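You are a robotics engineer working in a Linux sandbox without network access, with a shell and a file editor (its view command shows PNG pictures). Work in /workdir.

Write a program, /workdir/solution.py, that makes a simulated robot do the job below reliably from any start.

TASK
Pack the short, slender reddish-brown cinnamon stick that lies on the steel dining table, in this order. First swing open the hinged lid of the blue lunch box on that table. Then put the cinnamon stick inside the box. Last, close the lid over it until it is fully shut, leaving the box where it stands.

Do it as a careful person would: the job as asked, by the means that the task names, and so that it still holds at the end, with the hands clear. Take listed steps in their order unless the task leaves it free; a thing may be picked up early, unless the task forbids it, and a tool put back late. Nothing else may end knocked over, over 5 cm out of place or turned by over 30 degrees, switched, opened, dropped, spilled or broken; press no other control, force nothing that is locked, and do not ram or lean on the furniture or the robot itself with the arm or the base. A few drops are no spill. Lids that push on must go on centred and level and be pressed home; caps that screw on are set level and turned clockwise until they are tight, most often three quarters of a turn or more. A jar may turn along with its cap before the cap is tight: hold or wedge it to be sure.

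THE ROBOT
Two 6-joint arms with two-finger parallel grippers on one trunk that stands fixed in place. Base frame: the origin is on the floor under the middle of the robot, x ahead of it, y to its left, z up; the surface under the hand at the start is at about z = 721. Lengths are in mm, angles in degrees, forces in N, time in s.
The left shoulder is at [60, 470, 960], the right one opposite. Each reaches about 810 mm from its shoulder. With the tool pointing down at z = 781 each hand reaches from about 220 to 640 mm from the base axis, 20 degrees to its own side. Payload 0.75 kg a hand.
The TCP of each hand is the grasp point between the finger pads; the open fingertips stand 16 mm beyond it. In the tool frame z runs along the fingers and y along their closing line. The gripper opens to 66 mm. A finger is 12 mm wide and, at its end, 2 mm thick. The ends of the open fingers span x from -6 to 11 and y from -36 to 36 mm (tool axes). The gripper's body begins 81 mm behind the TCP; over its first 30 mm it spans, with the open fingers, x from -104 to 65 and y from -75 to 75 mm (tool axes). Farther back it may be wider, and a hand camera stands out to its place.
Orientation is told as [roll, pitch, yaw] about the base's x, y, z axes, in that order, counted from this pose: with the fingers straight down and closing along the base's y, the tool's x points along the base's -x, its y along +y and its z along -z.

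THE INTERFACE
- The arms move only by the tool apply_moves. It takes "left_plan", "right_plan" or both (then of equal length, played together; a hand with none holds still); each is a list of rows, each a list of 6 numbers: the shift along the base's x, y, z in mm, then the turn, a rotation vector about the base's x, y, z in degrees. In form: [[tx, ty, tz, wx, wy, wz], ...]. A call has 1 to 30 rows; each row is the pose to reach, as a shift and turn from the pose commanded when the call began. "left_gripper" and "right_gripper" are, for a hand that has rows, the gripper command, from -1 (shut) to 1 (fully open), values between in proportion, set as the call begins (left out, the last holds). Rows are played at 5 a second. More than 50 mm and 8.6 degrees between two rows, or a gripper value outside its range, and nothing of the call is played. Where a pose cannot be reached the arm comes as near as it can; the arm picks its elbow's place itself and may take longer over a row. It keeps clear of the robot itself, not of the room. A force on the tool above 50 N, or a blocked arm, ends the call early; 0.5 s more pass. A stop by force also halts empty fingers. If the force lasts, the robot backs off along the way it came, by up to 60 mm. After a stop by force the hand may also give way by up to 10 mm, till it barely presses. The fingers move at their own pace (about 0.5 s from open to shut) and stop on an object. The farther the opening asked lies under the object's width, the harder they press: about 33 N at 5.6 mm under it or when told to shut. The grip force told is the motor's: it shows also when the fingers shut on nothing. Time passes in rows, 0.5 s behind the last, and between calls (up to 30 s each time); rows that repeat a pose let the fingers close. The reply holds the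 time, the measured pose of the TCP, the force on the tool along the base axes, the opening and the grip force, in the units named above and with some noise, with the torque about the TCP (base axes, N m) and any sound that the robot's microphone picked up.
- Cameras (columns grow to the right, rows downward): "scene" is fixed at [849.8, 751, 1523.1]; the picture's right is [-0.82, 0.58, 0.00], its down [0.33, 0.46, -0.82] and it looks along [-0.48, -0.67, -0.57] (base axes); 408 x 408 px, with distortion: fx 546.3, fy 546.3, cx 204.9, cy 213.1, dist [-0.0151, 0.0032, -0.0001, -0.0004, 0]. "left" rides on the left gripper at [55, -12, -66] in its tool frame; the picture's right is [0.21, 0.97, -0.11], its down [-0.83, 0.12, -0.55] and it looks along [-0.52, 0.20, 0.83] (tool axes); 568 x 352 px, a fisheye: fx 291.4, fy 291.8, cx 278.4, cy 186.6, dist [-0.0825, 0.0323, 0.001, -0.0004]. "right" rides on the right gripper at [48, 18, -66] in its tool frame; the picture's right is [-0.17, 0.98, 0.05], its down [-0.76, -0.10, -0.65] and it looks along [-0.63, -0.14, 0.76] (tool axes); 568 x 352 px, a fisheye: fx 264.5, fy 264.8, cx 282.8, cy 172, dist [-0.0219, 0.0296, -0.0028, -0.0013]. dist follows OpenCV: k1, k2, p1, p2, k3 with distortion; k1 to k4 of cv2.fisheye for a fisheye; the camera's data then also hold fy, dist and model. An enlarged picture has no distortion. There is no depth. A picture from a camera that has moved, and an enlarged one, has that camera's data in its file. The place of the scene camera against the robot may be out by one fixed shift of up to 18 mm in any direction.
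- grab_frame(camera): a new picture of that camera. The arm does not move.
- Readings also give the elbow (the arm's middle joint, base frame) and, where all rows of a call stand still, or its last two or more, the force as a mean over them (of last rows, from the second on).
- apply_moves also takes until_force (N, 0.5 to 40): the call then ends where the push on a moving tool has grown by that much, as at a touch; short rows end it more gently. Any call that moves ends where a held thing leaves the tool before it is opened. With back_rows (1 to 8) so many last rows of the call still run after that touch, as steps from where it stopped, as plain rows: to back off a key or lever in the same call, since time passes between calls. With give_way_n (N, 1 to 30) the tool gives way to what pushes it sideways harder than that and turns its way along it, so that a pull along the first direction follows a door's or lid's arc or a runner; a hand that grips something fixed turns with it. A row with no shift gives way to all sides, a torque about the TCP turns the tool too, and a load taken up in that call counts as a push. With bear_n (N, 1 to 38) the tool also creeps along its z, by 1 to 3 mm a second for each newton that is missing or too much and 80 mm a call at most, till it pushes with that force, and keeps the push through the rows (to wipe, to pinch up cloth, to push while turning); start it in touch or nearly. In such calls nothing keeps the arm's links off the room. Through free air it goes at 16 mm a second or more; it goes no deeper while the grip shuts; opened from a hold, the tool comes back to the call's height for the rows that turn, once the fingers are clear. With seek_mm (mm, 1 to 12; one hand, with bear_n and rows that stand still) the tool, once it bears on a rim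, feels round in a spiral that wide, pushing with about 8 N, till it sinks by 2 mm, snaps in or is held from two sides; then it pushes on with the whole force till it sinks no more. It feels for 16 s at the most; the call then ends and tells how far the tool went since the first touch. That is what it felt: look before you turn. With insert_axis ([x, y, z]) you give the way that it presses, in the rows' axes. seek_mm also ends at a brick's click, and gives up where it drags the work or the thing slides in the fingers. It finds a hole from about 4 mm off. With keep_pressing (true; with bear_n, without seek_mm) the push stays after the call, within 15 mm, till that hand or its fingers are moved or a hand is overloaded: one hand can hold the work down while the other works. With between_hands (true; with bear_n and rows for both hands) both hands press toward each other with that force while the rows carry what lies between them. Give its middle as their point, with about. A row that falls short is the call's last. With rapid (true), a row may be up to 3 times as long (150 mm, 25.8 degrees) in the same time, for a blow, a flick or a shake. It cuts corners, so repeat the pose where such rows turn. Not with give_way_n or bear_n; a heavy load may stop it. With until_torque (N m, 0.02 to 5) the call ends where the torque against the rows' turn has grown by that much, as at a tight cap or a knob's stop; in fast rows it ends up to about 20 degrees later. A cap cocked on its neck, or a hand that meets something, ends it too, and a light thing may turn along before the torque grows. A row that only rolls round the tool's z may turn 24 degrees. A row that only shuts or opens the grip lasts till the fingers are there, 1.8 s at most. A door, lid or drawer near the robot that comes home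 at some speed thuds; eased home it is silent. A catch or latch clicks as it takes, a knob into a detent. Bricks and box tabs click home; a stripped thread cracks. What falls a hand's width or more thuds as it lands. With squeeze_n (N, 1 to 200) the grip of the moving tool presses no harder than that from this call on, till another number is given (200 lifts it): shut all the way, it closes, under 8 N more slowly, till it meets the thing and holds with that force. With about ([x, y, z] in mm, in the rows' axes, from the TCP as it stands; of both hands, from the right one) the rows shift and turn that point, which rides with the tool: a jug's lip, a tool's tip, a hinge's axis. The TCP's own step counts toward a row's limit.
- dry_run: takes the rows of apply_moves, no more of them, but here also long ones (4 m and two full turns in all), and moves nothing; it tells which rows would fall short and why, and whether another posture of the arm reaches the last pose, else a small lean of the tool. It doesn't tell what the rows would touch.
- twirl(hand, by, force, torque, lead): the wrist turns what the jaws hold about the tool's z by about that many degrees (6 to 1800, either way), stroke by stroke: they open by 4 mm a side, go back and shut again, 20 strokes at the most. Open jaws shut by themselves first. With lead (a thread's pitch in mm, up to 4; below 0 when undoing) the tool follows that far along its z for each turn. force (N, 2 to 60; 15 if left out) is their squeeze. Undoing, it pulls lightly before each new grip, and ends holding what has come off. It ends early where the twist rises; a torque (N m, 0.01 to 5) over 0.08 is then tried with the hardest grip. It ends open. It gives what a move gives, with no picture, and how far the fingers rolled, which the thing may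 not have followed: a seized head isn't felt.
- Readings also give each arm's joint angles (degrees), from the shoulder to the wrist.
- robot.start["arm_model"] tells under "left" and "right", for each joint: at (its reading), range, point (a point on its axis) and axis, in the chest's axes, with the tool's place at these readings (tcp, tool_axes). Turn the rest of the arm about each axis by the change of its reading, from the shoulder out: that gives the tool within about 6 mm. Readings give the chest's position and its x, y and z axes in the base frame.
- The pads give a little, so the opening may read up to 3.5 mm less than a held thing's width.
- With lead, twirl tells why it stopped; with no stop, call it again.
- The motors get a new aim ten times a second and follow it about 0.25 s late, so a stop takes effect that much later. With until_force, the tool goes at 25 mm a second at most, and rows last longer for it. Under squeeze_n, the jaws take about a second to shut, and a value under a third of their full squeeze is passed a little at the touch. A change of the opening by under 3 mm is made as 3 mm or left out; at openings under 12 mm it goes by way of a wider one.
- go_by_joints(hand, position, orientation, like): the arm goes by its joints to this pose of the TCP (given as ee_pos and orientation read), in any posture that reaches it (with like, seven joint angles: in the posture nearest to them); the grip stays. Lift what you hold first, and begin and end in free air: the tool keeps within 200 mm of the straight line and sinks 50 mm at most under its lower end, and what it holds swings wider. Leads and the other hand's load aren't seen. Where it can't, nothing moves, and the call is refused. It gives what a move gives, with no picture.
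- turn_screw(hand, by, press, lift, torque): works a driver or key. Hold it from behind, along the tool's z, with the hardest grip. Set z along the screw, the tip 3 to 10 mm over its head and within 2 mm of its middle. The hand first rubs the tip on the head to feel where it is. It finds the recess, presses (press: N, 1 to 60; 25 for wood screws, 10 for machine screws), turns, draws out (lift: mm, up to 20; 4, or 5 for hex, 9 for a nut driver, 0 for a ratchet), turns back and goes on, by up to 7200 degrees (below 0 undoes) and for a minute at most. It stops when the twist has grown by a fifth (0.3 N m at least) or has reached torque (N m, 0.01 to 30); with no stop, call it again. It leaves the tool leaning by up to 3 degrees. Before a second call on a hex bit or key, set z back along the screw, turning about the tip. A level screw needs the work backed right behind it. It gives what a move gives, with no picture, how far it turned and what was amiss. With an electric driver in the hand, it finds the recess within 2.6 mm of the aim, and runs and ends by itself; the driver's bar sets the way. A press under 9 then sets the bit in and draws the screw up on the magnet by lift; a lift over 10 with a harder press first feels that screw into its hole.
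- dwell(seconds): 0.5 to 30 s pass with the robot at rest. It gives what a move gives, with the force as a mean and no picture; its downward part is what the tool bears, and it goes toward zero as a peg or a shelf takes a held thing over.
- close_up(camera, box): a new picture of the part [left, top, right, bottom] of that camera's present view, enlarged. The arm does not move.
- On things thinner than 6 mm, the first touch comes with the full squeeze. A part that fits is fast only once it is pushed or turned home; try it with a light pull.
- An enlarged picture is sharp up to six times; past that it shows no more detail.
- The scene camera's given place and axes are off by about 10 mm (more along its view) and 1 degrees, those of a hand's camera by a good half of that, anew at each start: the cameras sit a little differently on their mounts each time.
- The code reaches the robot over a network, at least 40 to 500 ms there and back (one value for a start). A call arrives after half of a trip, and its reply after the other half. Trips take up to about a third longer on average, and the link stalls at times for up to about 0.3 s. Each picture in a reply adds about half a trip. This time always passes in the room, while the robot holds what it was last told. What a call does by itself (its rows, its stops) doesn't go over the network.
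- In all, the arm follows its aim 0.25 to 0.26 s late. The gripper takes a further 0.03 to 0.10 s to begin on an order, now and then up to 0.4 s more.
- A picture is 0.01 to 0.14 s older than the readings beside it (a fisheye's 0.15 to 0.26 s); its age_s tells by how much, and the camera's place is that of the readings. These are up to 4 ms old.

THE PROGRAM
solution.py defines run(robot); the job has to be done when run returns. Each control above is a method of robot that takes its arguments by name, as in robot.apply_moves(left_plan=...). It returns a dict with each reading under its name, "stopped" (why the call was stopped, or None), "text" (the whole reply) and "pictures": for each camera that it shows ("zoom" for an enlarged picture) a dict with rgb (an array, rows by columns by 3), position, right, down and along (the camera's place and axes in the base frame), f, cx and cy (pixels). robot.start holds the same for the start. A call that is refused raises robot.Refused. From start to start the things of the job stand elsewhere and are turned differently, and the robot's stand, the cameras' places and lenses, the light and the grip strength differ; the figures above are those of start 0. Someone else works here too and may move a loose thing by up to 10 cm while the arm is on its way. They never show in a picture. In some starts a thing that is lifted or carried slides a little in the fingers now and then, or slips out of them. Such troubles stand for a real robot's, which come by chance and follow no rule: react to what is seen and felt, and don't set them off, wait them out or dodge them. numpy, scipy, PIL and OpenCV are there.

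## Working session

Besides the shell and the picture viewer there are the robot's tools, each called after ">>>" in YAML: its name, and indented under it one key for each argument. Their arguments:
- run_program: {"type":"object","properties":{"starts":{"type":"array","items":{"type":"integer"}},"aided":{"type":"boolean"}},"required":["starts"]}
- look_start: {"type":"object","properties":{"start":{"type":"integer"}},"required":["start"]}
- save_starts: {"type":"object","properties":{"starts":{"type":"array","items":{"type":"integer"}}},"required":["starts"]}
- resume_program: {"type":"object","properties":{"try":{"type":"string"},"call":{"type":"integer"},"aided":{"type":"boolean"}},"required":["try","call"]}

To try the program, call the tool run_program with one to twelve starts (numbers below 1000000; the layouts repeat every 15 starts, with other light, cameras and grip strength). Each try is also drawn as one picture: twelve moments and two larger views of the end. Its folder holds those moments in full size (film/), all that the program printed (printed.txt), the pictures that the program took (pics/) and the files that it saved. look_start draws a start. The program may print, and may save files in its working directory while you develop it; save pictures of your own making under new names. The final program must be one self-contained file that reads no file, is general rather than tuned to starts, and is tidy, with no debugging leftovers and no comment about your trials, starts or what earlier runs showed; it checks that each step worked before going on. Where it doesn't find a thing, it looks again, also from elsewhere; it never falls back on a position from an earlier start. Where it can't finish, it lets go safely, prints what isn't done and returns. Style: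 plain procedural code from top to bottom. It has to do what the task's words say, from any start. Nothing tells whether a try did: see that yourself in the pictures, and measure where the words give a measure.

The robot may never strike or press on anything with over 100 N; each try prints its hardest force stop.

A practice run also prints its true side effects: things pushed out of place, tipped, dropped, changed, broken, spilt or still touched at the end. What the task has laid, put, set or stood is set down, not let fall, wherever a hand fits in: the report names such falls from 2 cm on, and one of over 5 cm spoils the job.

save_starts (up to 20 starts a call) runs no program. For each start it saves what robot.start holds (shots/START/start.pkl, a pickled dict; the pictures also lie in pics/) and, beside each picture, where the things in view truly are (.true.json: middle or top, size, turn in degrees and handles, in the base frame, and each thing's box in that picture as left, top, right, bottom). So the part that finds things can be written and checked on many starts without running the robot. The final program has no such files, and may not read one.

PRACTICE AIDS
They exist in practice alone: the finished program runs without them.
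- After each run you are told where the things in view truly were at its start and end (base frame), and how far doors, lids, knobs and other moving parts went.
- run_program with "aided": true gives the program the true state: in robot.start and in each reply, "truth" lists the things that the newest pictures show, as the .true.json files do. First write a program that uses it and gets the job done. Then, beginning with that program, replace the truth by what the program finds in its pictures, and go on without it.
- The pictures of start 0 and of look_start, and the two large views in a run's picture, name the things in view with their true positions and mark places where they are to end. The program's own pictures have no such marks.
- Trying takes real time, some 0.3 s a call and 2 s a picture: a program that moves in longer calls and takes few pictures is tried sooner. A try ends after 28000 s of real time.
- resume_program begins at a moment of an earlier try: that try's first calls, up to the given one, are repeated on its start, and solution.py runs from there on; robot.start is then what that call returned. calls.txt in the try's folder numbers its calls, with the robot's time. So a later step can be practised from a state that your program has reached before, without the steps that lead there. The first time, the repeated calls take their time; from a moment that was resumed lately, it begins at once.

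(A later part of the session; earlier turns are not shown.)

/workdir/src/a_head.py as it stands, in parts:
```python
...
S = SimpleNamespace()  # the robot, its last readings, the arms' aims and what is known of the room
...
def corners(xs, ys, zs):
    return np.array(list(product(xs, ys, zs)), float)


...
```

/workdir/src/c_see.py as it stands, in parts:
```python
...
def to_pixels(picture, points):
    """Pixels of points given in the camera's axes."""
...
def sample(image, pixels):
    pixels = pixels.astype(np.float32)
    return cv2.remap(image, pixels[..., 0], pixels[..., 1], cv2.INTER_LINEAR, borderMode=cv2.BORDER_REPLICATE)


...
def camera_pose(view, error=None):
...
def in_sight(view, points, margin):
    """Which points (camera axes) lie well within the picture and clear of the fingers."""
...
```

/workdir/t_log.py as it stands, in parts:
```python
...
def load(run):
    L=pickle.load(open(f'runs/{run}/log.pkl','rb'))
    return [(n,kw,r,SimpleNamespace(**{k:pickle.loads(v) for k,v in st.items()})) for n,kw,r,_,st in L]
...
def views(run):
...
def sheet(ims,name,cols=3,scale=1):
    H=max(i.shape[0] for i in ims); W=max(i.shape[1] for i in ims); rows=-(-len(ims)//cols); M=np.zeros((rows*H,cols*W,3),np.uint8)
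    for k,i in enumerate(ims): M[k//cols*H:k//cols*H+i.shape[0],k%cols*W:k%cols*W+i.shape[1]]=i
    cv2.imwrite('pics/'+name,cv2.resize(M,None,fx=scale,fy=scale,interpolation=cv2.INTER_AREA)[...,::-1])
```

```bash
cd /workdir && cat src/c_see.py
```

```text
# ---------------------------------------------------------------- cameras

def camera_axes(picture):
    u, _, vt = np.linalg.svd(np.array([picture["right"], picture["down"], picture["along"]], float).T)
    return u @ vt


def distortion(picture, t):
    k = picture.get("dist", np.zeros(4))
    high = k[2] * t ** 6 + k[3] * t ** 8 if picture.get("model") == "fisheye" else 0
    return 1 + k[0] * t ** 2 + k[1] * t ** 4 + high


def to_pixels(picture, points):
    """Pixels of points given in the camera's axes."""
    r = np.hypot(points[:, 0], points[:, 1]) + 1e-9
    t = np.minimum(np.arctan2(r, points[:, 2]), 1.5)
    if picture.get("model") != "fisheye":
        t = np.tan(t)
    flat = points[:, :2] * (t * distortion(picture, t) / r)[:, None]
    return flat * [picture["f"], picture.get("fy", picture["f"])] + [picture["cx"], picture["cy"]]


def to_rays(picture, pixels):
    flat = (pixels - [picture["cx"], picture["cy"]]) / [picture["f"], picture.get("fy", picture["f"])]
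    t = r = np.hypot(*flat.T) + 1e-9
    for _ in range(8):
        t = r / distortion(picture, t)
    if picture.get("model") != "fisheye":
        t = np.arctan(t)
    return np.c_[flat * (np.sin(t) / r)[:, None], np.cos(t)]


def sample(image, pixels):
    pixels = pixels.astype(np.float32)
    return cv2.remap(image, pixels[..., 0], pixels[..., 1], cv2.INTER_LINEAR, borderMode=cv2.BORDER_REPLICATE)


def make_view(camera, picture):
    """A picture together with its camera's place: in the base frame, or in its hand's frame."""
    view = dict(picture, camera=camera, at=np.array(picture["position"], float), axes=camera_axes(picture),
                smooth=cv2.GaussianBlur(picture["rgb"].astype(np.float32), (0, 0), .8))
    if camera in SIDE:
        position, axes = read_pose(camera)
        view.update(at=axes.T @ (view["at"] - position), axes=axes.T @ view["axes"],
                    joints=read_joints(camera), opening=S.last[camera + "_opening"])
    return view


def take_view(camera):
    return make_view(camera, S.robot.grab_frame(camera=camera)["pictures"][camera])


def zoom_view(view, middle, radius):
    """An enlarged picture of what lies round a point."""
    at, axes = camera_pose(view)
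    pixel = to_pixels(view, (middle[None] - at) @ axes)[0]
    size = np.array(view["rgb"].shape[1::-1])
    half = int(np.clip(radius * view["f"] / np.linalg.norm(middle - at), 34, size.min() // 2))
    pixel = np.clip(pixel, half, size - half).astype(int)
    reply = S.robot.close_up(camera=view["camera"], box=np.r_[pixel - half, pixel + half].tolist())
    return make_view(view["camera"], reply["pictures"]["zoom"])


def mount(view):
    seat = S.seat[view["camera"]]
    return view["at"] + seat[:3], rot(seat[3:]) @ view["axes"]


def camera_pose(view, error=None):
    camera = view["camera"]
    if error is None:
        error = joint_error(camera) if camera in SIDE else S.known[SCENE]
    if camera not in SIDE:
        return view["at"] + error[:3], rot(error[3:]) @ view["axes"]
    position, axes = forward(camera, view["joints"] + error)
    at, turn = mount(view)
    return position + axes @ at, axes @ turn


def seat_camera(views):
    """How a hand's camera truly sits (shift, turn), from the edges of its own dark fingers."""
    view = views[0]
    spots = []
    for side in (1, -1):
        shape = finger(side, view["opening"])
        for a, b, parts in ((4, 0, np.linspace(0, .95, 15)), (0, 1, np.linspace(.2, .8, 8)),
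                            (3, 7, np.linspace(.05, 1, 15))):
            spots += [(shape[a] + (shape[b] - shape[a]) * f, shape[b] - shape[a], shape[:8].mean(0)) for f in parts]
    points, along, inside = np.array(spots).transpose(1, 0, 2)

    def pixels(p, seat):
        return to_pixels(view, (p - view["at"] - seat[:3]) @ rot(seat[3:]) @ view["axes"])

    def outward(seat):
        here = pixels(points, seat)
        normal = unit((pixels(points + along * .01, seat) - here)[:, ::-1] * [1, -1])
        return normal * np.sign(((here - pixels(inside, seat)) * normal).sum(1))[:, None]

    def rise(image, where, step):
        return np.maximum(sample(image, where + step) - sample(image, where - step), 0).max(-1)

    step, grid, best = outward(np.zeros(6))[::2] * 2.5, np.arange(-14, 14.1, .8), -1
    for depth in np.arange(-21, 21.1, 1.5):
        shifts = corners(grid, grid, [depth])
        moved = ((points[::2] - view["at"]) @ view["axes"])[None] - shifts[:, None]
        where = to_pixels(view, moved.reshape(-1, 3)).reshape(len(shifts), -1, 2)
        score = np.mean([np.sqrt(rise(v["smooth"], where, step) / (sample(v["smooth"], where - step).max(-1) + 25))
                         for v in views], 0).clip(0, 1).mean(1)
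        if score.max() > best:
            best, seat = score.max(), np.r_[view["axes"] @ shifts[score.argmax()], 0, 0, 0]
    for span in (6, 3):
        normal, steps = outward(seat), np.arange(-span, span + .1, .25)
        where = pixels(points, seat)[:, None] + normal[:, None] * steps[:, None]
        score = sum(np.sqrt(rise(v["smooth"], where, normal[:, None] * 1.2)) for v in views)
        edge = where[np.arange(len(where)), score.argmax(1)]
        seat = least_squares(lambda s: np.r_[((pixels(points, s) - edge) * normal).sum(1), s[:3] / 8, s[3:] * 3],
                             seat, loss="cauchy").x
    return seat


# ---------------------------------------------------------------- seeing the box

def silhouette(solid):
    """Outline corners of a convex solid in camera axes, and the inward normals of their cone."""
    rays = unit(solid)
    middle = unit(rays.mean(0))
    for _ in range(20):
        if (rays @ middle).min() > .1:
            break
        middle = unit(middle + .15 * rays[(rays @ middle).argmin()])
    across = np.cross(middle, [.3, 1, .1])
    flat = np.c_[rays @ across, rays @ np.cross(middle, across)] / np.maximum(rays @ middle, 1e-3)[:, None]
    order = cv2.convexHull(flat.astype(np.float32) * 1000, returnPoints=False)[:, 0]
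    normals = unit(np.cross(rays[order], np.roll(rays[order], -1, 0)))
    return order, normals * np.sign(normals @ rays.mean(0))[:, None]


def covered(points, solid, margin=0.0):
    return (unit(points) @ silhouette(solid)[1].T).min(1) > -margin


def in_sight(view, points, margin):
    """Which points (camera axes) lie well within the picture and clear of the fingers."""
    size = np.array(view["rgb"].shape[1::-1])
    pixels = to_pixels(view, points)
    seen = ((pixels > 6) & (pixels < size - 7)).all(1) & (points[:, 2] > 0)
    if view.get("model") == "fisheye":
        seen &= np.linalg.norm(pixels - size / 2, axis=1) < .475 * size[0]
    if view["camera"] in SIDE:
        at, axes = mount(view)
        for side in (1, -1):
            seen &= ~covered(points, (finger(side, view["opening"]) - at) @ axes, margin / view["f"])
    return seen


def blue_mask(view):
    red, green, blue = view["smooth"].transpose(2, 0, 1)
    return (blue > 1.3 * red + 6) & (blue > 1.1 * green + 2)


def blue_edge(view, pixels, normals, span):
    """Along each normal: how far off the blue ends, and how plainly."""
    steps = np.arange(-span, span + .01, max(.25, span / 40))
    line = pixels[:, None] + normals[:, None] * steps[:, None]
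    deep, inner, outer, far = (sample(view["smooth"], line + normals[:, None] * k) for k in (-3.3, -1.3, 1.3, 3.3))
    blue_in, blue_out = deep[..., 2] - deep[..., 0], far[..., 2] - far[..., 0]
    contrast = np.linalg.norm(inner - outer, axis=-1)
    score = (np.sqrt(contrast) * np.clip((blue_in - blue_out) / (np.abs(blue_in) + 10), 0, .6)
             * np.clip(blue_in / (deep[..., 2] + 10) * 5, 0, 1))
    near = np.abs(steps - steps[score.argmax(1)][:, None]) <= 2
    return steps[(contrast * near).argmax(1)], score.max(1)


def outline(view, parts, index, margin):
    """Spots on the free outline of one part: weights of the corners, pixels, outward normals."""
    solid = parts[index]
    first, planes = silhouette(solid)
    second, far, rays = np.roll(first, -1), np.linalg.norm(solid, axis=1), unit(solid)
    lengths = np.linalg.norm(rays[second] - rays[first], axis=1) * view["f"]
    starts = np.r_[0, np.cumsum(lengths)]
    spots = np.arange(.1, starts[-1], 4)
    k = np.searchsorted(starts, spots) - 1
    f = (spots - starts[k]) / lengths[k]
    f = f * far[first[k]] / (f * far[first[k]] + (1 - f) * far[second[k]])
    pick = np.eye(len(solid), sum(map(len, parts)), sum(map(len, parts[:index])))
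    weights = pick[first[k]] * (1 - f)[:, None] + pick[second[k]] * f[:, None]
    points = weights @ np.concatenate(parts)
    pixels = to_pixels(view, points)
    normals = unit((to_pixels(view, points + np.cross(planes[k], points) * 1e-3) - pixels)[:, ::-1] * [1, -1])
    normals *= np.sign((normals * (to_pixels(view, points - planes[k] * .1) - pixels)).sum(1))[:, None]
    free = in_sight(view, points, margin)
    for other in parts[:index] + parts[index + 1:]:
        free &= ~covered(points, other, (1 if index > 1 else -.3) / view["f"])
    return weights[free], pixels[free], normals[free]


def parts_in_view(view, box, error=None):
    at, axes = camera_pose(view, error)
    return [(part - at) @ axes for part in box_parts(box)]


def doubt(indices, spread):
    S.spread[indices, indices] += np.square(spread)


def fit_box(view, span=40):
    """Update the estimate from the box's outline in one view. Tells whether it matched."""
    camera = view["camera"]
    prior, spread = S.known.copy(), S.spread.copy()
    every = np.eye(len(prior))
    if camera in SIDE:
        passing = PASSING[camera]
        prior[passing], spread[passing], spread[:, passing] = 0, 0, 0
        spread[passing, passing] = np.square(PASSING_SPREAD)
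        used = np.r_[every[BOX], every[LASTING[camera]] + every[passing]]
    else:
        used = np.r_[every[BOX], every[SCENE]]
    known, firmness = prior.copy(), np.linalg.inv(spread)
    for radius in [r for r in (40, 40, 25, 15, 10, 6, 4, 3, 3) if r <= span]:
        state = used @ known
        parts = parts_in_view(view, state[:6], state[6:])
        found = [outline(view, parts, k, 5 + radius / 2) for k in range(2 if radius > 6 else len(parts))]
        weights, pixels, normals = (np.concatenate(column) for column in zip(*found))
        if len(pixels) < 30:
            return False
        offset, score = blue_edge(view, pixels, normals, radius)
        edge = pixels + normals * offset[:, None]

        def misses(s):
            points = weights @ np.concatenate(parts_in_view(view, s[:6], s[6:]))
            return ((to_pixels(view, points) - edge) * normals).sum(1)

        slope = np.array([misses(state + e * 1e-3) + offset for e in np.eye(12)]).T * 1e3 @ used
        for slack in (.5, .25, .2, .2):
            miss = misses(used @ known)
            trust = (score > .8) / (1 + (miss / (radius * slack)) ** 2) / max(1.5, radius / 2) ** 2
            total = firmness + slope.T * trust @ slope
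            known -= np.linalg.solve(total, slope.T @ (trust * miss) + firmness @ (known - prior))
    S.match = np.mean((score > .8) & (np.abs(miss) < 1.5))
    if S.match < .5:
        return False
    S.known, S.spread = known, np.linalg.inv(total)
    return True


def overlap(view, mask, boxes):
    """For each guess at the box: how well its silhouette agrees with a mask (0 to 1)."""
    rows, columns = np.mgrid[2:mask.shape[0]:4, 2:mask.shape[1]:4].reshape(2, -1)
    rays = to_rays(view, np.c_[columns, rows])
    seen = in_sight(view, rays, 3)
    rays, blue, scores = rays[seen], mask[rows, columns][seen], []
    for box in boxes:
        body, lid = parts_in_view(view, box)[:2]
        inside = covered(rays, body) | covered(rays, lid)
        scores.append((inside & blue).sum() / max((inside | blue).sum(), 1))
    return np.array(scores)


def spot_box(view, yaws):
    """Search a whole view for the box, and start its place anew from there."""
    count, labels, stats, middles = cv2.connectedComponentsWithStats(
        cv2.morphologyEx(blue_mask(view).astype(np.uint8), cv2.MORPH_OPEN, np.ones((3, 3))))
    at, axes = camera_pose(view)
    best, found = .55, None
    for k in [k for k in range(1, count) if stats[k, cv2.CC_STAT_AREA] > 600]:
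        box = S.known[BOX]
        ray = axes @ to_rays(view, middles[k:k + 1])[0]
        box[:2] = (at + ray * (box[2] + 35 - at[2]) / min(ray[2], -.05))[:2]
        if not (150 < box[0] < 760 and abs(box[1]) < 500):
            continue
        for change in ("turn", 20, 8, "turn", 4):
            guesses = ([np.r_[box[:3], yaw, box[4:]] for yaw in yaws] if change == "turn" else
                       [box + np.r_[step * change, 0, 0, 0] for step in corners((-1, 0, 1), (-1, 0, 1), [0])])
            scores = overlap(view, labels == k, guesses)
            box = guesses[scores.argmax()]
        if scores.max() > best:
            best, found = scores.max(), box
    if found is None:
        return False
    before = S.known.copy(), S.spread.copy()
    S.known[BOX] = found
    doubt([0, 1, 3], [40, 40, 10])
    if fit_box(view, 15 if view["camera"] == "scene" else 25):
        return True
    S.known, S.spread = before
    return False


def front_evidence(view):
    """Above zero where the long wall in view bears what it is supposed to: the lip and flap, or the hinges."""
    box = S.known[BOX]
    at, axes = camera_pose(view)
    side = np.sign((at - box[:3]) @ rot(Z, box[3]) @ Y)
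    if side * unit(at - from_box([0, 66 * side, 42], box)) @ rot(Z, box[3]) @ Y < .3:
        return 0.0
    strengths = []
    for shapes, mirror in (((LIP, FLAP), -side), ((KNUCKLE, KNUCKLE * [-1, 1, 1]), side)):
        parts = [(from_box(shape * [1, mirror, 1], box) - at) @ axes for shape in shapes]
        _, pixels, normals = (np.concatenate(c) for c in zip(*[outline(view, parts, k, 5) for k in (0, 1)]))
        if len(pixels) < 15:
            return 0.0
        line = sample(view["smooth"], pixels[:, None] + normals[:, None] * np.arange(-3, 4)[:, None]).sum(-1)
        strengths.append(np.log(np.abs(line[:, 2:] - line[:, :-2]).max(1) + 2).mean())
    return side * (strengths[1] - strengths[0])
```

```bash
cd /workdir && cat e_task_rearwall.py; echo ------------; diff e_task_rearwall.py src/e_task.py; echo -----------; cat dev.py; cat t_plan.py t_log.py
```

```text
# ---------------------------------------------------------------- looking round

def gaze(hand, target, azimuth, dip=50, distance=240):
    """A view of a point from a hand's camera, as nearly along the given direction as the arm allows."""
    now, beside, choices = joints(hand), balls_now(OTHER[hand]), []
    for turn, steeper, roll, farther in product(range(-180, 180, 20), (-15, 0, 15), range(0, 360, 45), (0, 80, 200)):
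        sight = pointing(azimuth + turn, dip + steeper, roll)
        axes = sight @ rot(Y, 24)
        q = inverse(hand, target - sight @ Z * (distance + farther) - axes @ [52, 0, -66], axes)
        if q is not None and leeway(hand, q) > 5:
            choices.append((abs(turn) + abs(steeper) + farther / 2 + np.abs(q - now).sum() / 20, q))
    for _, q in sorted(choices, key=lambda choice: choice[0]):
        if clearance(hand, q, 66, S.known[BOX], beside) > 35:
            travel(hand, q, 66)
            return take_view(hand)
    raise Setback("the %s hand finds no place to look from" % hand)


def from_shoulder(hand, point):
    return heading(point - shoulder(hand))


def survey():
    """Find the box and which way it faces, and learn how the cameras and arms truly stand."""
    for hand in SIDE:
        park(hand)
    scene = take_view("scene")
    if spot_box(scene, range(0, 180, 10)):
        fit_box(zoom_view(scene, from_box([0, 0, 35], S.known), 170))
    note('scene', box_err()) #D
    middle, views = from_box([0, 0, 35], S.known), []
    for hand in SIDE:
        own = [take_view(hand)]
        across = (S.known[3] - from_shoulder(hand, middle)) % 180 - 90
        for turn, dip in ((across, 35), (across - 80 * np.sign(across), 45), (across / 2, 75)):
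            own.append(gaze(hand, middle, from_shoulder(hand, middle) + turn, dip))
        park(hand)
        S.seat[hand] = seat_camera(own)
        note('seat', hand, S.seat[hand]) #D
        views += own[1:]
    known, spread = S.known.copy(), S.spread.copy()
    votes = [front_evidence(view) for view in views if fit_box(view) or spot_box(view, S.known[3] + np.arange(-90, 90, 10))]
    note('votes', np.array(votes)) #D
    facing = unit(S.known[:2]) @ rot(Z, S.known[3])[:2, 1]
    known[BOX] = S.known[BOX]
    known[3] += 180 * (sum(votes) + 2 * facing < 0)
    S.known, S.spread = known, spread
    for view in views:
        fit_box(view)
        note('fit', view['camera'], S.match, box_err(), joint_error(view['camera'])) #D


def check_box(view, shift=1.0):
    """Bring the estimate up to date from a new view; the box may have shifted by about so much."""
    doubt([0, 1, 3], [shift, shift, shift / 2])
    seen = fit_box(view, 25) or spot_box(view, S.known[3] + np.arange(-40, 41, 10))
    note('check', view['camera'], seen, S.match, box_err(), view['camera'] in SIDE and joint_error(view['camera'])) #D
    return seen


# ---------------------------------------------------------------- the catch

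CLAW, CLAW_OPENING = np.array([-1.25, 0, 16]), 32


def prising(box, end, dip, twist, push=0.0, lid=0.0):
    """The pose that sets the fingertips' upper corners either side of one end of the lip."""
    inward = rot(Z, box[3]) @ Y
    axes = rot(inward, -end * twist) @ pointing(heading(inward), dip)
    return from_box(swung([end * 33, -66.8, 40.5], lid), box) + inward * push - axes @ CLAW, axes


def backing(box, along, skew, dip, roll, back=0.0):
    """The pose that lays shut fingers against the lid from behind, and the normal where they touch."""
    axes, turn = pointing(skew - 90, dip, roll), rot(Z, box[3])
    shape = (np.r_[finger(1, 2), finger(-1, 2)] - TIP) @ axes.T / box[4] + [along, 0, 51]
    around, up = np.radians(np.mgrid[-70:71:5, 0:80:4].reshape(2, -1))
    normals = np.array([np.sin(around) * np.cos(up), np.cos(around) * np.cos(up), np.sin(up)])
    depths = ((LID @ normals).max(0) - (shape @ normals).min(0)) / normals[1]
    normal = turn @ normals[:, depths.argmin()]
    return (from_box([along, depths.min(), 51], box) - turn @ axes @ TIP + normal * back, turn @ axes), normal


def raised(place, height):
    return place[0] + Z * height, place[1]


def plan_catch(box, dips=(28, 34, 40)):
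    """The best way for the two arms to take the box between them, or None."""
    plans = []
    for front, end in product(SIDE, (1, -1)):
        stages = (26, -20), (26, 3), (8, 3), (-12, 3), (0, 3, 12), (0, 3, 24)
        ways = [(dip, workable(front, [prising(box, end, dip, *stage) for stage in stages], CLAW_OPENING, box, None, -4))
                for dip in dips]
        for dip, (path, spare) in [way for way in ways if way[1]][:1]:
            for along, *slant in product((33, 55, 75), range(-100, 101, 20), (28, 42), range(0, 360, 90)):
                place, normal = backing(box, end * along, *slant)
                way = workable(OTHER[front], [(place[0] + normal * 12 + Z * 25, place[1]), place], 0, box, None, 8)
                if way:
                    force = unit(place[0] + place[1] @ TIP - from_box([end * 33, -66, 42], box))
                    askew = np.degrees(np.arccos([force @ rot(Z, box[3]) @ Y, force @ normal])).sum()
                    cost = askew + abs(slant[0]) / 10 + dip - 28 + max(0, 8 - spare) + max(0, 8 - way[1])
                    plans.append(SimpleNamespace(cost=cost, front=front, rear=OTHER[front], end=end, dip=dip,
                                                 behind=(end * along, *slant), front_start=path[0], rear_start=way[0][0]))
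    return min(plans, key=lambda plan: plan.cost, default=None)


def pop_catch(plan, squeeze=32, opening=CLAW_OPENING):
    front, rear = plan.front, plan.rear
    travel(rear, plan.rear_start, 0)
    check_box(take_view(rear))
    start = prising(S.known[BOX], plan.end, plan.dip, 26, -20)
    travel(front, inverse(front, *raised(start, 30), np.sign(plan.front_start[4])), opening)
    glide(front, *raised(start, 8))
    check_box(take_view(front))
    box = S.known[BOX]
    place, normal = backing(box, *plan.behind)
    settle(rear, place[0] + normal * 6, place[1])
    glide(rear, *place, 3)
    settle(front, *prising(box, plan.end, plan.dip, 26, -9))
    glide(front, *prising(box, plan.end, plan.dip, 26, 3), 3)
    level = unit((place[0] + place[1] @ TIP - from_box([plan.end * 33, -66, 42], box)) * [1, 1, 0])
    held, = reach(rear, [place])

    def bear(twists, forces, lid=0):
        path = reach(front, [prising(box, plan.end, plan.dip, twist, 3, lid) for twist in twists])
        strains = {front: [strain(front, q, (level - .1 * Z) * force, CLAW) for q, force in zip(path, forces)],
                   rear: [strain(rear, held, (-level - .3 * Z) * force) for force in forces]}
        if not play({front: path, rear: [held] * len(path)}, strains):
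            raise Setback("a hand was stopped at the catch")
        return abs((joints(front) - path[-1])[5])

    bear([26] * 4, np.linspace(2, min(10, squeeze), 4))
    bear(np.linspace(25, 18, 8), np.linspace(min(10, squeeze), squeeze, 8))
    for twist in range(15, -16, -3):
        bear([twist + 1.5, twist], [squeeze] * 2)
        if true_box()[5] > 2: break #D
    bear([twist] * 6, np.linspace(squeeze, 0, 6), 2)
    glide(front, *prising(box, plan.end, plan.dip, twist, -20, 2))
    glide(front, *raised(pose(front), 40))
    glide(rear, place[0] + normal * 12 + Z * 25, place[1])


def begin(robot):
    S.robot, S.last, S.stick = robot, robot.start, None
    S.known = np.zeros(36)
    S.known[BOX] = 450, 0, 721, 0, 1.05, 0
    S.spread = np.diag(np.square(BOX_SPREAD + SCENE_SPREAD + LASTING_SPREAD * 2 + PASSING_SPREAD * 2))
    S.seat, S.aim, S.lead, S.sent = {}, {}, {}, {}
    for hand in SIDE:
        come_to_rest(hand, np.zeros(6))


def run(robot):
    begin(robot)
    survey()
------------
65a66,69
> def raised(place, height):
>     return place[0] + Z * height, place[1]
> 
> 
69c73
<     axes = rot(inward, -end * twist) @ pointing(heading(inward), dip)
---
>     axes = rot(Z, end * S.skew) @ rot(inward, -end * twist) @ pointing(heading(inward), dip)
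73,85c77,86
< def backing(box, along, skew, dip, roll, back=0.0):
<     """The pose that lays shut fingers against the lid from behind, and the normal where they touch."""
<     axes, turn = pointing(skew - 90, dip, roll), rot(Z, box[3])
<     shape = (np.r_[finger(1, 2), finger(-1, 2)] - TIP) @ axes.T / box[4] + [along, 0, 51]
<     around, up = np.radians(np.mgrid[-70:71:5, 0:80:4].reshape(2, -1))
<     normals = np.array([np.sin(around) * np.cos(up), np.cos(around) * np.cos(up), np.sin(up)])
<     depths = ((LID @ normals).max(0) - (shape @ normals).min(0)) / normals[1]
<     normal = turn @ normals[:, depths.argmin()]
<     return (from_box([along, depths.min(), 51], box) - turn @ axes @ TIP + normal * back, turn @ axes), normal
< 
< 
< def raised(place, height):
<     return place[0] + Z * height, place[1]
---
> def plan_touch(hand, box, spot, beside=None):
>     """Tool axes, and a posture above it, for setting the shut fingers down on a spot of the lid. Or None."""
>     point = from_box(spot, box)
>     for dip, turn, roll in product((70, 55, 42, 30), (0, 25, -25, 50, -50, 75, -75), (0, 180)):
>         axes = pointing(from_shoulder(hand, point) + turn, dip, roll)
>         place = point - axes @ TIP, axes
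>         path = solve(hand, [raised(place, 45), place], 1, 3)
>         if path and all(clearance(hand, q, 0, box, beside, True) > 8 for q in path):
>             return SimpleNamespace(axes=axes, start=path[0], dip=dip)
>     return None
89c90
<     """The best way for the two arms to take the box between them, or None."""
---
>     """The best way for one arm to hold the box down and the other to prise, or None."""
91,104c92,100
<     for front, end in product(SIDE, (1, -1)):
<         stages = (26, -20), (26, 3), (8, 3), (-12, 3), (0, 3, 12), (0, 3, 24)
<         ways = [(dip, workable(front, [prising(box, end, dip, *stage) for stage in stages], CLAW_OPENING, box, None, -4))
<                 for dip in dips]
<         for dip, (path, spare) in [way for way in ways if way[1]][:1]:
<             for along, *slant in product((33, 55, 75), range(-100, 101, 20), (28, 42), range(0, 360, 90)):
<                 place, normal = backing(box, end * along, *slant)
<                 way = workable(OTHER[front], [(place[0] + normal * 12 + Z * 25, place[1]), place], 0, box, None, 8)
<                 if way:
<                     force = unit(place[0] + place[1] @ TIP - from_box([end * 33, -66, 42], box))
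<                     askew = np.degrees(np.arccos([force @ rot(Z, box[3]) @ Y, force @ normal])).sum()
<                     cost = askew + abs(slant[0]) / 10 + dip - 28 + max(0, 8 - spare) + max(0, 8 - way[1])
<                     plans.append(SimpleNamespace(cost=cost, front=front, rear=OTHER[front], end=end, dip=dip,
<                                                  behind=(end * along, *slant), front_start=path[0], rear_start=way[0][0]))
---
>     for front, end, dip in product(SIDE, (1, -1), dips):
>         stages = (24, -20), (24, 3), (8, 3), (-12, 3), (0, 3, 12), (0, 3, 24)
>         way = workable(front, [prising(box, end, dip, *stage) for stage in stages], CLAW_OPENING, box, None, -4)
>         if way:
>             balls = [np.concatenate(part) for part in zip(*(arm_balls(front, q, CLAW_OPENING) for q in way[0][:4]))]
>             hold = plan_touch(OTHER[front], box, [end * 33, 50, 68], balls)
>             if hold:
>                 plans.append(SimpleNamespace(cost=abs(dip - 40) + max(0, 12 - way[1]) - hold.dip / 10, front=front, rear=OTHER[front],
>                                              end=end, dip=dip, bend=np.sign(way[0][0][4]), hold=hold))
110c106
<     travel(rear, plan.rear_start, 0)
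---
>     travel(rear, plan.hold.start, 0)
112,113c108,109
<     start = prising(S.known[BOX], plan.end, plan.dip, 26, -20)
<     travel(front, inverse(front, *raised(start, 30), np.sign(plan.front_start[4])), opening)
---
>     start = prising(S.known[BOX], plan.end, plan.dip, 24, -20)
>     travel(front, inverse(front, *raised(start, 30), plan.bend), opening)
117,122c113,118
<     place, normal = backing(box, *plan.behind)
<     settle(rear, place[0] + normal * 6, place[1])
<     glide(rear, *place, 3)
<     settle(front, *prising(box, plan.end, plan.dip, 26, -9))
<     glide(front, *prising(box, plan.end, plan.dip, 26, 3), 3)
<     level = unit((place[0] + place[1] @ TIP - from_box([plan.end * 33, -66, 42], box)) * [1, 1, 0])
---
>     place = from_box([plan.end * 33, 50, 68], box) - plan.hold.axes @ TIP, plan.hold.axes
>     settle(rear, *raised(place, 12))
>     glide(rear, *raised(place, 2), 3)
>     settle(front, *prising(box, plan.end, plan.dip, 24, -9))
>     glide(front, *prising(box, plan.end, plan.dip, 24, -2), 3)
>     inward = rot(Z, box[3]) @ Y
126,129c122,123
<         path = reach(front, [prising(box, plan.end, plan.dip, twist, 3, lid) for twist in twists])
<         strains = {front: [strain(front, q, (level - .1 * Z) * force, CLAW) for q, force in zip(path, forces)],
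<                    rear: [strain(rear, held, (-level - .3 * Z) * force) for force in forces]}
<         if not play({front: path, rear: [held] * len(path)}, strains):
---
>         path = reach(front, [prising(box, plan.end, plan.dip, twist, 1, lid) for twist in twists])
>         if not play({front: path}, {front: [strain(front, q, inward * force, CLAW) for q, force in zip(path, forces)]}):
131d124
<         return abs((joints(front) - path[-1])[5])
133,138c126,141
<     bear([26] * 4, np.linspace(2, min(10, squeeze), 4))
<     bear(np.linspace(25, 18, 8), np.linspace(min(10, squeeze), squeeze, 8))
<     for twist in range(15, -16, -3):
<         bear([twist + 1.5, twist], [squeeze] * 2)
<         if true_box()[5] > 2: break #D
<     bear([twist] * 6, np.linspace(squeeze, 0, 6), 2)
---
>     def hold(forces):
>         play({rear: [held] * len(forces)}, {rear: [strain(rear, held, (-Z - .4 * inward) * force) for force in forces]})
> 
>     hold(np.linspace(2, squeeze + 3, 5))
>     try:
>         bear([24] * 4, np.linspace(2, 6, 4))
>         bear(np.linspace(23, 18, 5), np.linspace(6, squeeze, 5))
>         for twist in range(15, -19, -3):
>             bear([twist + 1.5, twist], [squeeze] * 2)
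>             if true_box()[5] > 2: break #D
>         bear([twist] * 6, np.linspace(squeeze, 0, 6), 2)
>     except Setback: #D
>         note('RESULT stopped') #D
>     S.twist = twist #D
>     hold(np.linspace(squeeze, 0, 4))
>     glide(rear, *raised(place, 45))
141d143
<     glide(rear, place[0] + normal * 12 + Z * 25, place[1])
-----------


# ================================================================ development harness
import pickle, traceback, time, sys
np.set_printoptions(suppress=True, linewidth=220)
LOG = []; TRUE = {}
def note(*a):
    with open('log.txt', 'a') as f: print(*[np.round(x, 1) if isinstance(x, np.ndarray) else round(float(x), 2) if isinstance(x, float) else x for x in a], file=f)
def true_box():
    l, b = TRUE.get('lunch box lid'), TRUE.get('lunch box')
    if not l or not b: return np.zeros(6)
    return np.r_[b['centre'][:2], TRUE.setdefault('z', b['foot_top_z'][0]), b['yaw'], TRUE.setdefault('s', b['size'][0] / 200), l['now']]
def box_err():
    e = S.known[:6] - true_box(); e[3] = (e[3] + 180) % 360 - 180; e[4] *= 100; return e
class Spy:
    def __init__(self, robot): self.r = robot; self.start = robot.start; self.Refused = robot.Refused; self.n = 0; self.see('start', {}, robot.start)
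    def see(self, name, kw, r):
        LOG.append((name, kw, r, S.known.copy() if hasattr(S, 'known') else None, {k: pickle.dumps(v) for k, v in vars(S).items() if k not in ('robot', 'last')}))
        for t in r.get('truth', []):
            if 'tilt' in t or 'pivot' in t: TRUE[t['name']] = t
    def __getattr__(self, name):
        def call(**kw):
            r = getattr(self.r, name)(**kw); self.n += 1; self.see(name, kw, r)
            who = [f.name for f in traceback.extract_stack()[:-1] if f.name not in ('play', 'follow', 'run', 'job', '<module>', '<listcomp>')][-2:]
            if 'left_ee_pos' in r:
                keep = S.last; S.last = r; out = []
                for h in SIDE:
                    if h + '_plan' in kw or kw.get('hand') == h:
                        out += [h[0], np.int32(pose(h)[0].round()), 'e', pose(h)[0] - forward(h, S.aim[h] + joint_error(h))[0], 'q', np.int32(read_joints(h).round()), 'd5', (read_joints(h) - S.aim[h])[5], 'F', np.int32(r[h + '_force']), r[h + '_opening']]
                S.last = keep
                extra = [x[:200] for x in r['text'].split('\n') if any(w in x.lower() for w in ('sound', 'heard', 'click', 'short', 'reach', 'thud'))]
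                note('#%d' % self.n, '/'.join(who), *out, r['stopped'] or '', 'T', true_box()[[0, 1, 3, 5]], TRUE.get('lunch box', {}).get('tilt', ''), *extra)
            return r
        return call
job = globals().get('experiment') or run
def run(robot):
    t = time.process_time()
    try: job(Spy(robot))
    except Exception: note(traceback.format_exc()); print(traceback.format_exc()[-400:])
    finally: note('cpu', time.process_time() - t); pickle.dump(LOG, open('log.pkl', 'wb'))
import pickle,time,sys,glob
exec(''.join(open(f).read() for f in sorted(glob.glob('src/*.py'))))
def note(*a): pass
def box_err(): return 0
S.known=np.zeros(36); L=pickle.load(open('lay.pkl','rb')); L[12][0][[2,4]]=710,1.1
np.set_printoptions(linewidth=200,suppress=True)
from t_plan import *
def load(run):
    L=pickle.load(open(f'runs/{run}/log.pkl','rb'))
    return [(n,kw,r,SimpleNamespace(**{k:pickle.loads(v) for k,v in st.items()})) for n,kw,r,_,st in L]
if __name__=='__main__':
  for run,ks in (('038_start11',(41,42,43)),('038_start0',(35,36))):
    L=load(run)
    for k in ks:
        n,kw,r,st=L[k]; S.last=r
        for h in SIDE: print(k,h,(st.sent[h]-read_joints(h)).round(1),np.linalg.norm(forward(h,st.sent[h])[0]-read_pose(h)[0]).round(),np.linalg.norm(turn_between(forward(h,st.sent[h])[1],read_pose(h)[1])).round(1))
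    print(r['stopped'])
def views(run):
    Lg=load(run); lid=0; T={}
    for k,(n,kw,r,st) in enumerate(Lg):
        if 'left_ee_pos' in r: last=r
        for t in r.get('truth',[]):
            if 'tilt' in t or 'pivot' in t: T[t['name']]=t
        if n in ('grab_frame','close_up'):
            for a,b in vars(st).items(): setattr(S,a,b)
            S.last=last
            yield k,make_view(kw['camera'],list(r['pictures'].values())[0]),T
def overlay(v):
    I=v['rgb'].copy(); parts=parts_in_view(v,S.known[BOX])
    for k in range(5):
        _,px,nr=outline(v,parts,k,5)
        if not len(px): continue
        o,sc=blue_edge(v,px,nr,3)
        for u,a,s in zip(px,o,sc): cv2.circle(I,tuple(np.int32(u.round())),1,(0,255,0) if abs(a)<1.5 and s>.8 else (255,0,0),-1)
    return I
def sheet(ims,name,cols=3,scale=1):
    H=max(i.shape[0] for i in ims); W=max(i.shape[1] for i in ims); rows=-(-len(ims)//cols); M=np.zeros((rows*H,cols*W,3),np.uint8)
    for k,i in enumerate(ims): M[k//cols*H:k//cols*H+i.shape[0],k%cols*W:k%cols*W+i.shape[1]]=i
    cv2.imwrite('pics/'+name,cv2.resize(M,None,fx=scale,fy=scale,interpolation=cv2.INTER_AREA)[...,::-1])
```

```bash
cd /workdir && cat x3.py; echo ------; cat x2.py; echo -----; cat x4.py; ls runs | tail -40; ls pics | tail -20; nproc
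```

```text
def top(hand,local,opening):
    box=S.known[BOX]; spot=from_box(local,box); now=joints(hand); c=[]
    for az,dip,roll in product(range(-180,180,20),(90,75,60),(0,90,180,270)):
        R=pointing(az,dip,roll); p=spot-R@TIP
        w=workable(hand,[(p+Z*40,R),(p,R)],opening,box,None,10)
        if w and w[1]>8 and (not opening or roll%180==0): c.append((90-dip+np.abs(w[0][0]-now).sum()/20,w[0][0],p,R))
    _,q,p,R=min(c,key=lambda x:x[0]); travel(hand,q,opening); settle(hand,p+Z*8,R); return p,R
def shut(hand):
    p,R=top(hand,[0,-46,68.5],0); q,=reach(hand,[(p,R)])
    for f in range(0,45,6):
        play({hand:[q,q]},{hand:[strain(hand,q,-Z*k) for k in (f-3,f)]})
        if true_box()[5]<.3: break
    play({hand:[q]*3},{hand:[strain(hand,q,-Z*k) for k in (f*.6,f*.3,0)]}); glide(hand,p+Z*40,R); return f
def experiment(robot):
    begin(robot); survey()
    for sq,op,dip in ((8,32,40),(14,32,40),(20,32,40),(14,32,28),(14,22,34),(14,32,50)):
        plan=plan_catch(S.known[BOX],[dip]); note(plan)
        if not plan: continue
        h=plan.front
        pop_catch(plan,sq,op); lid=true_box()[5]; park(plan.rear)
        S.known[5]=lid; check_box(gaze(plan.front,from_box([0,0,35],S.known),S.known[3]+90),10); S.known[5]=0
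        f=shut(plan.front) if lid>1 else 0
        note('RESULT',sq,op,dip,'lid',lid,'shut at',f,true_box())
    p,R=top(h,[0,0,68.5],66); note('RESULT drag',true_box())
    path=reach(h,[(p,R)]*3+line((p,R),(p-X*40,rot(Z,15)@R),4)); play({h:path},{h:[strain(h,q,-Z*6) for q in path]}); note('RESULT drag',true_box())
    path=path[::-1]; play({h:path},{h:[strain(h,q,-Z*6) for q in path]}); note('RESULT drag',true_box()); glide(h,p+Z*40,R)
------
def experiment(robot):
    begin(robot); survey()
    t=TRUE.get('cinnamon quill')
    sc=take_view('scene'); zoom_view(sc,np.array([330,0,721.]),300)
    for h in SIDE:
        gaze(h,np.array([320,120*SIDE[h],721.]),0,70,340); park(h)
    if t:
        c=np.array(t['centre']); h='left' if c[1]>0 else 'right'
        gaze(h,c,0,66,170); gaze(h,c,-90*SIDE[h],66,130); park(h)
-----
def top(hand,local,opening):
    box=S.known[BOX]; spot=from_box(local,box); now=joints(hand); c=[]
    for az,dip,roll in product(range(-180,180,20),(90,75,60),(0,90,180,270)):
        R=pointing(az,dip,roll); p=spot-R@TIP
        w=workable(hand,[(p+Z*40,R),(p,R)],opening,box,None,10)
        if w and w[1]>8 and (not opening or roll%180==0): c.append((90-dip+np.abs(w[0][0]-now).sum()/20,w[0][0],p,R))
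    _,q,p,R=min(c,key=lambda x:x[0]); travel(hand,q,opening); settle(hand,p+Z*8,R); return p,R
def shut(hand):
    p,R=top(hand,[0,-46,68.5],0); q,=reach(hand,[(p,R)])
    for f in range(0,45,6):
        play({hand:[q,q]},{hand:[strain(hand,q,-Z*k) for k in (f-3,f)]})
        if true_box()[5]<.3: break
    play({hand:[q]*3},{hand:[strain(hand,q,-Z*k) for k in (f*.6,f*.3,0)]}); glide(hand,p+Z*40,R); return f

def solo(h,end,dip,dz,adv,D,P,op=32):
    box=S.known[BOX]; start=prising(box,end,dip,26,-20)
    w=workable(h,[raised(start,30),start,prising(box,end,dip,-15,3)],op,box,None,-4)
    if not w: return False
    travel(h,w[0][0],op); glide(h,*raised(start,8)); check_box(take_view(h)); box=S.known[BOX]
    settle(h,*prising(box,end,dip,26,-9)); glide(h,*prising(box,end,dip,26,3),3)
    for tw in range(23,-17,-4):
        ts=(tw+2,tw); path=reach(h,[raised(prising(box,end,dip,t,3+adv*(26-t)/40),dz*min(1,(26-t)/10)) for t in ts])
        inward=rot(Z,box[3])@Y
        play({h:path},{h:[strain(h,q,(inward*P-Z*D)*min(1,(26-t)/14),CLAW) for q,t in zip(path,ts)]})
        if true_box()[5]>2: break
    glide(h,*prising(box,end,dip,tw,-20,2)); glide(h,*raised(pose(h),40)); return True
def experiment(robot):
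    begin(robot); survey(); h='right'
    for par in ((40,0,6,0,0),(50,0,6,0,0),(40,0,4,10,4),(50,0,4,10,4),(60,0,4,10,4),(50,0,4,20,8)):
        if not solo(h,-1,*par): continue
        lid=true_box()[5]
        S.known[5]=lid; check_box(gaze(h,from_box([0,0,35],S.known),S.known[3]+90),10); S.known[5]=0
        f=shut(h) if lid>1 else 0
        note('RESULT',par,'lid',lid,'shut at',f,true_box())
018_start11
019_start11
020_start11
021_start11
022_start11
023_start11
024_start11
025_start11
026_start11
027_start11
028_start11
029_start11
030_start11
031_start11
032_start11
033_start11
034_start6
035_start12
036_start12
037_start0
037_start1
037_start2
037_start3
037_start4
037_start5
037_start6
037_start7
038_start0
038_start11
038_start5
039_start0
039_start11
039_start15
039_start26
040_start11
040_start15
041_start11
041_start13
041_start15
041_start4
a.png
b.png
m_left.png
m_right.png
m_scene.png
2
```

View /workdir/start0/pics/000_scene.png

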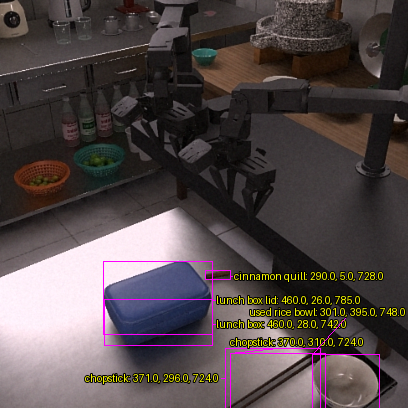

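```bash
cd /workdir && cp e_task_rearwall.py src/e_task.py && cat > t_st.py <<'EOF'
from t_log import *
ims=[]; D=[]
for run in sorted(glob.glob('runs/037_*')+glob.glob('runs/039_*')+glob.glob('runs/041_*')+glob.glob('runs/038_*')):
    run=run[5:]
    vs=[(k,v,dict(T),S.known.copy(),dict(S.seat)) for k,v,T in views(run)]
    if not vs: continue
    t=vs[-1][2].get('cinnamon quill')
    if not t: print(run,'no truth'); continue
    if run.endswith('start1') : print(t)
    known,seat=vs[min(len(vs)-1,10)][3:5]
    if len(seat)<2: continue
    for k,v,T,_,_ in vs[:16]:
        D.append((run,k,{a:b for a,b in v.items() if a!='smooth'},t,known,seat))
    print(run,len(vs))
pickle.dump(D,open('stick.pkl','wb'))
EOF
python3 t_st.py; cat shots/0/pics/*scene.true.json | head -60
```

```text
{'name': 'cinnamon quill', 'centre': [262.0, 42.0, 729.0], 'size': [13.0, 58.0, 13.0], 'yaw': -127.0, 'tilt': 0, 'foot_top_z': [723.0, 735.0]}
037_start1 16
037_start2 16
037_start3 16
037_start4 16
037_start5 16
037_start6 16
038_start0 12
038_start11 12
038_start5 13
039_start0 28
039_start11 24
039_start15 28
039_start26 28
041_start11 30
041_start13 13
041_start15 14
{"time_s": 0.0, "things": [{"name": "lunch box lid", "centre": [460.0, 26.0, 785.0], "handles": [[453.0, -40.0, 769.0]], "moves": "turns", "axis": [-0.99, 0.1, 0.0], "pivot": [467.0, 95.0, 764.0], "now": -0.0, "shut_open": [0.0, 105.0], "box": [103, 261, 212, 334]}, {"name": "cinnamon quill", "centre": [290.0, 5.0, 728.0], "size": [12.0, 57.0, 12.0], "yaw": 71.0, "tilt": 0, "foot_top_z": [721.0, 734.0], "box": [205, 270, 230, 279]}, {"name": "lunch box", "centre": [460.0, 28.0, 742.0], "size": [199.0, 131.0, 41.0], "yaw": -6.0, "tilt": 0, "foot_top_z": [721.0, 762.0], "box": [104, 299, 212, 345]}, {"name": "chopstick", "centre":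 [371.0, 296.0, 724.0], "size": [230.0, 6.0, 6.0], "yaw": 1.0, "tilt": 0, "foot_top_z": [721.0, 727.0], "box": [225, 348, 320, 411]}, {"name": "chopstick", "centre": [370.0, 310.0, 724.0], "size": [230.0, 6.0, 6.0], "yaw": 1.0, "tilt": 0, "foot_top_z": [721.0, 727.0], "box": [230, 353, 325, 416]}, {"name": "used rice bowl", "centre": [301.0, 395.0, 748.0], "size": [112.0, 107.0, 53.0], "yaw": -101.0, "tilt": 0, "foot_top_z": [721.0, 775.0], "box": [312, 354, 379, 412]}]}
```

```bash
cd /workdir && cat > t_st2.py <<'EOF'
from t_log import *
D=pickle.load(open('stick.pkl','rb'))
ims=[]
for run,k,v,t,known,seat in D:
    S.known,S.seat=known,seat
    v['smooth']=cv2.GaussianBlur(v['rgb'].astype(np.float32),(0,0),.8)
    at,axes=camera_pose(v); c=np.array(t['centre'])
    if not in_sight(v,(c[None]-at)@axes,3)[0]: continue
    g=corners(c[0]+np.arange(60,-60,-1),c[1]+np.arange(60,-60,-1),[known[2]+4])
    I=sample(v['smooth'],to_pixels(v,(g-at)@axes).reshape(120,120,2)).astype(np.uint8)
    cv2.putText(I,run[-7:].replace('start','').replace('tart','')+' %d'%k+v['camera'][0],(2,10),0,.35,(0,255,0))
    ims.append(I)
print(len(ims)); sheet(ims,'a.png',13)
EOF
python3 t_st2.py
```

```text
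117
```

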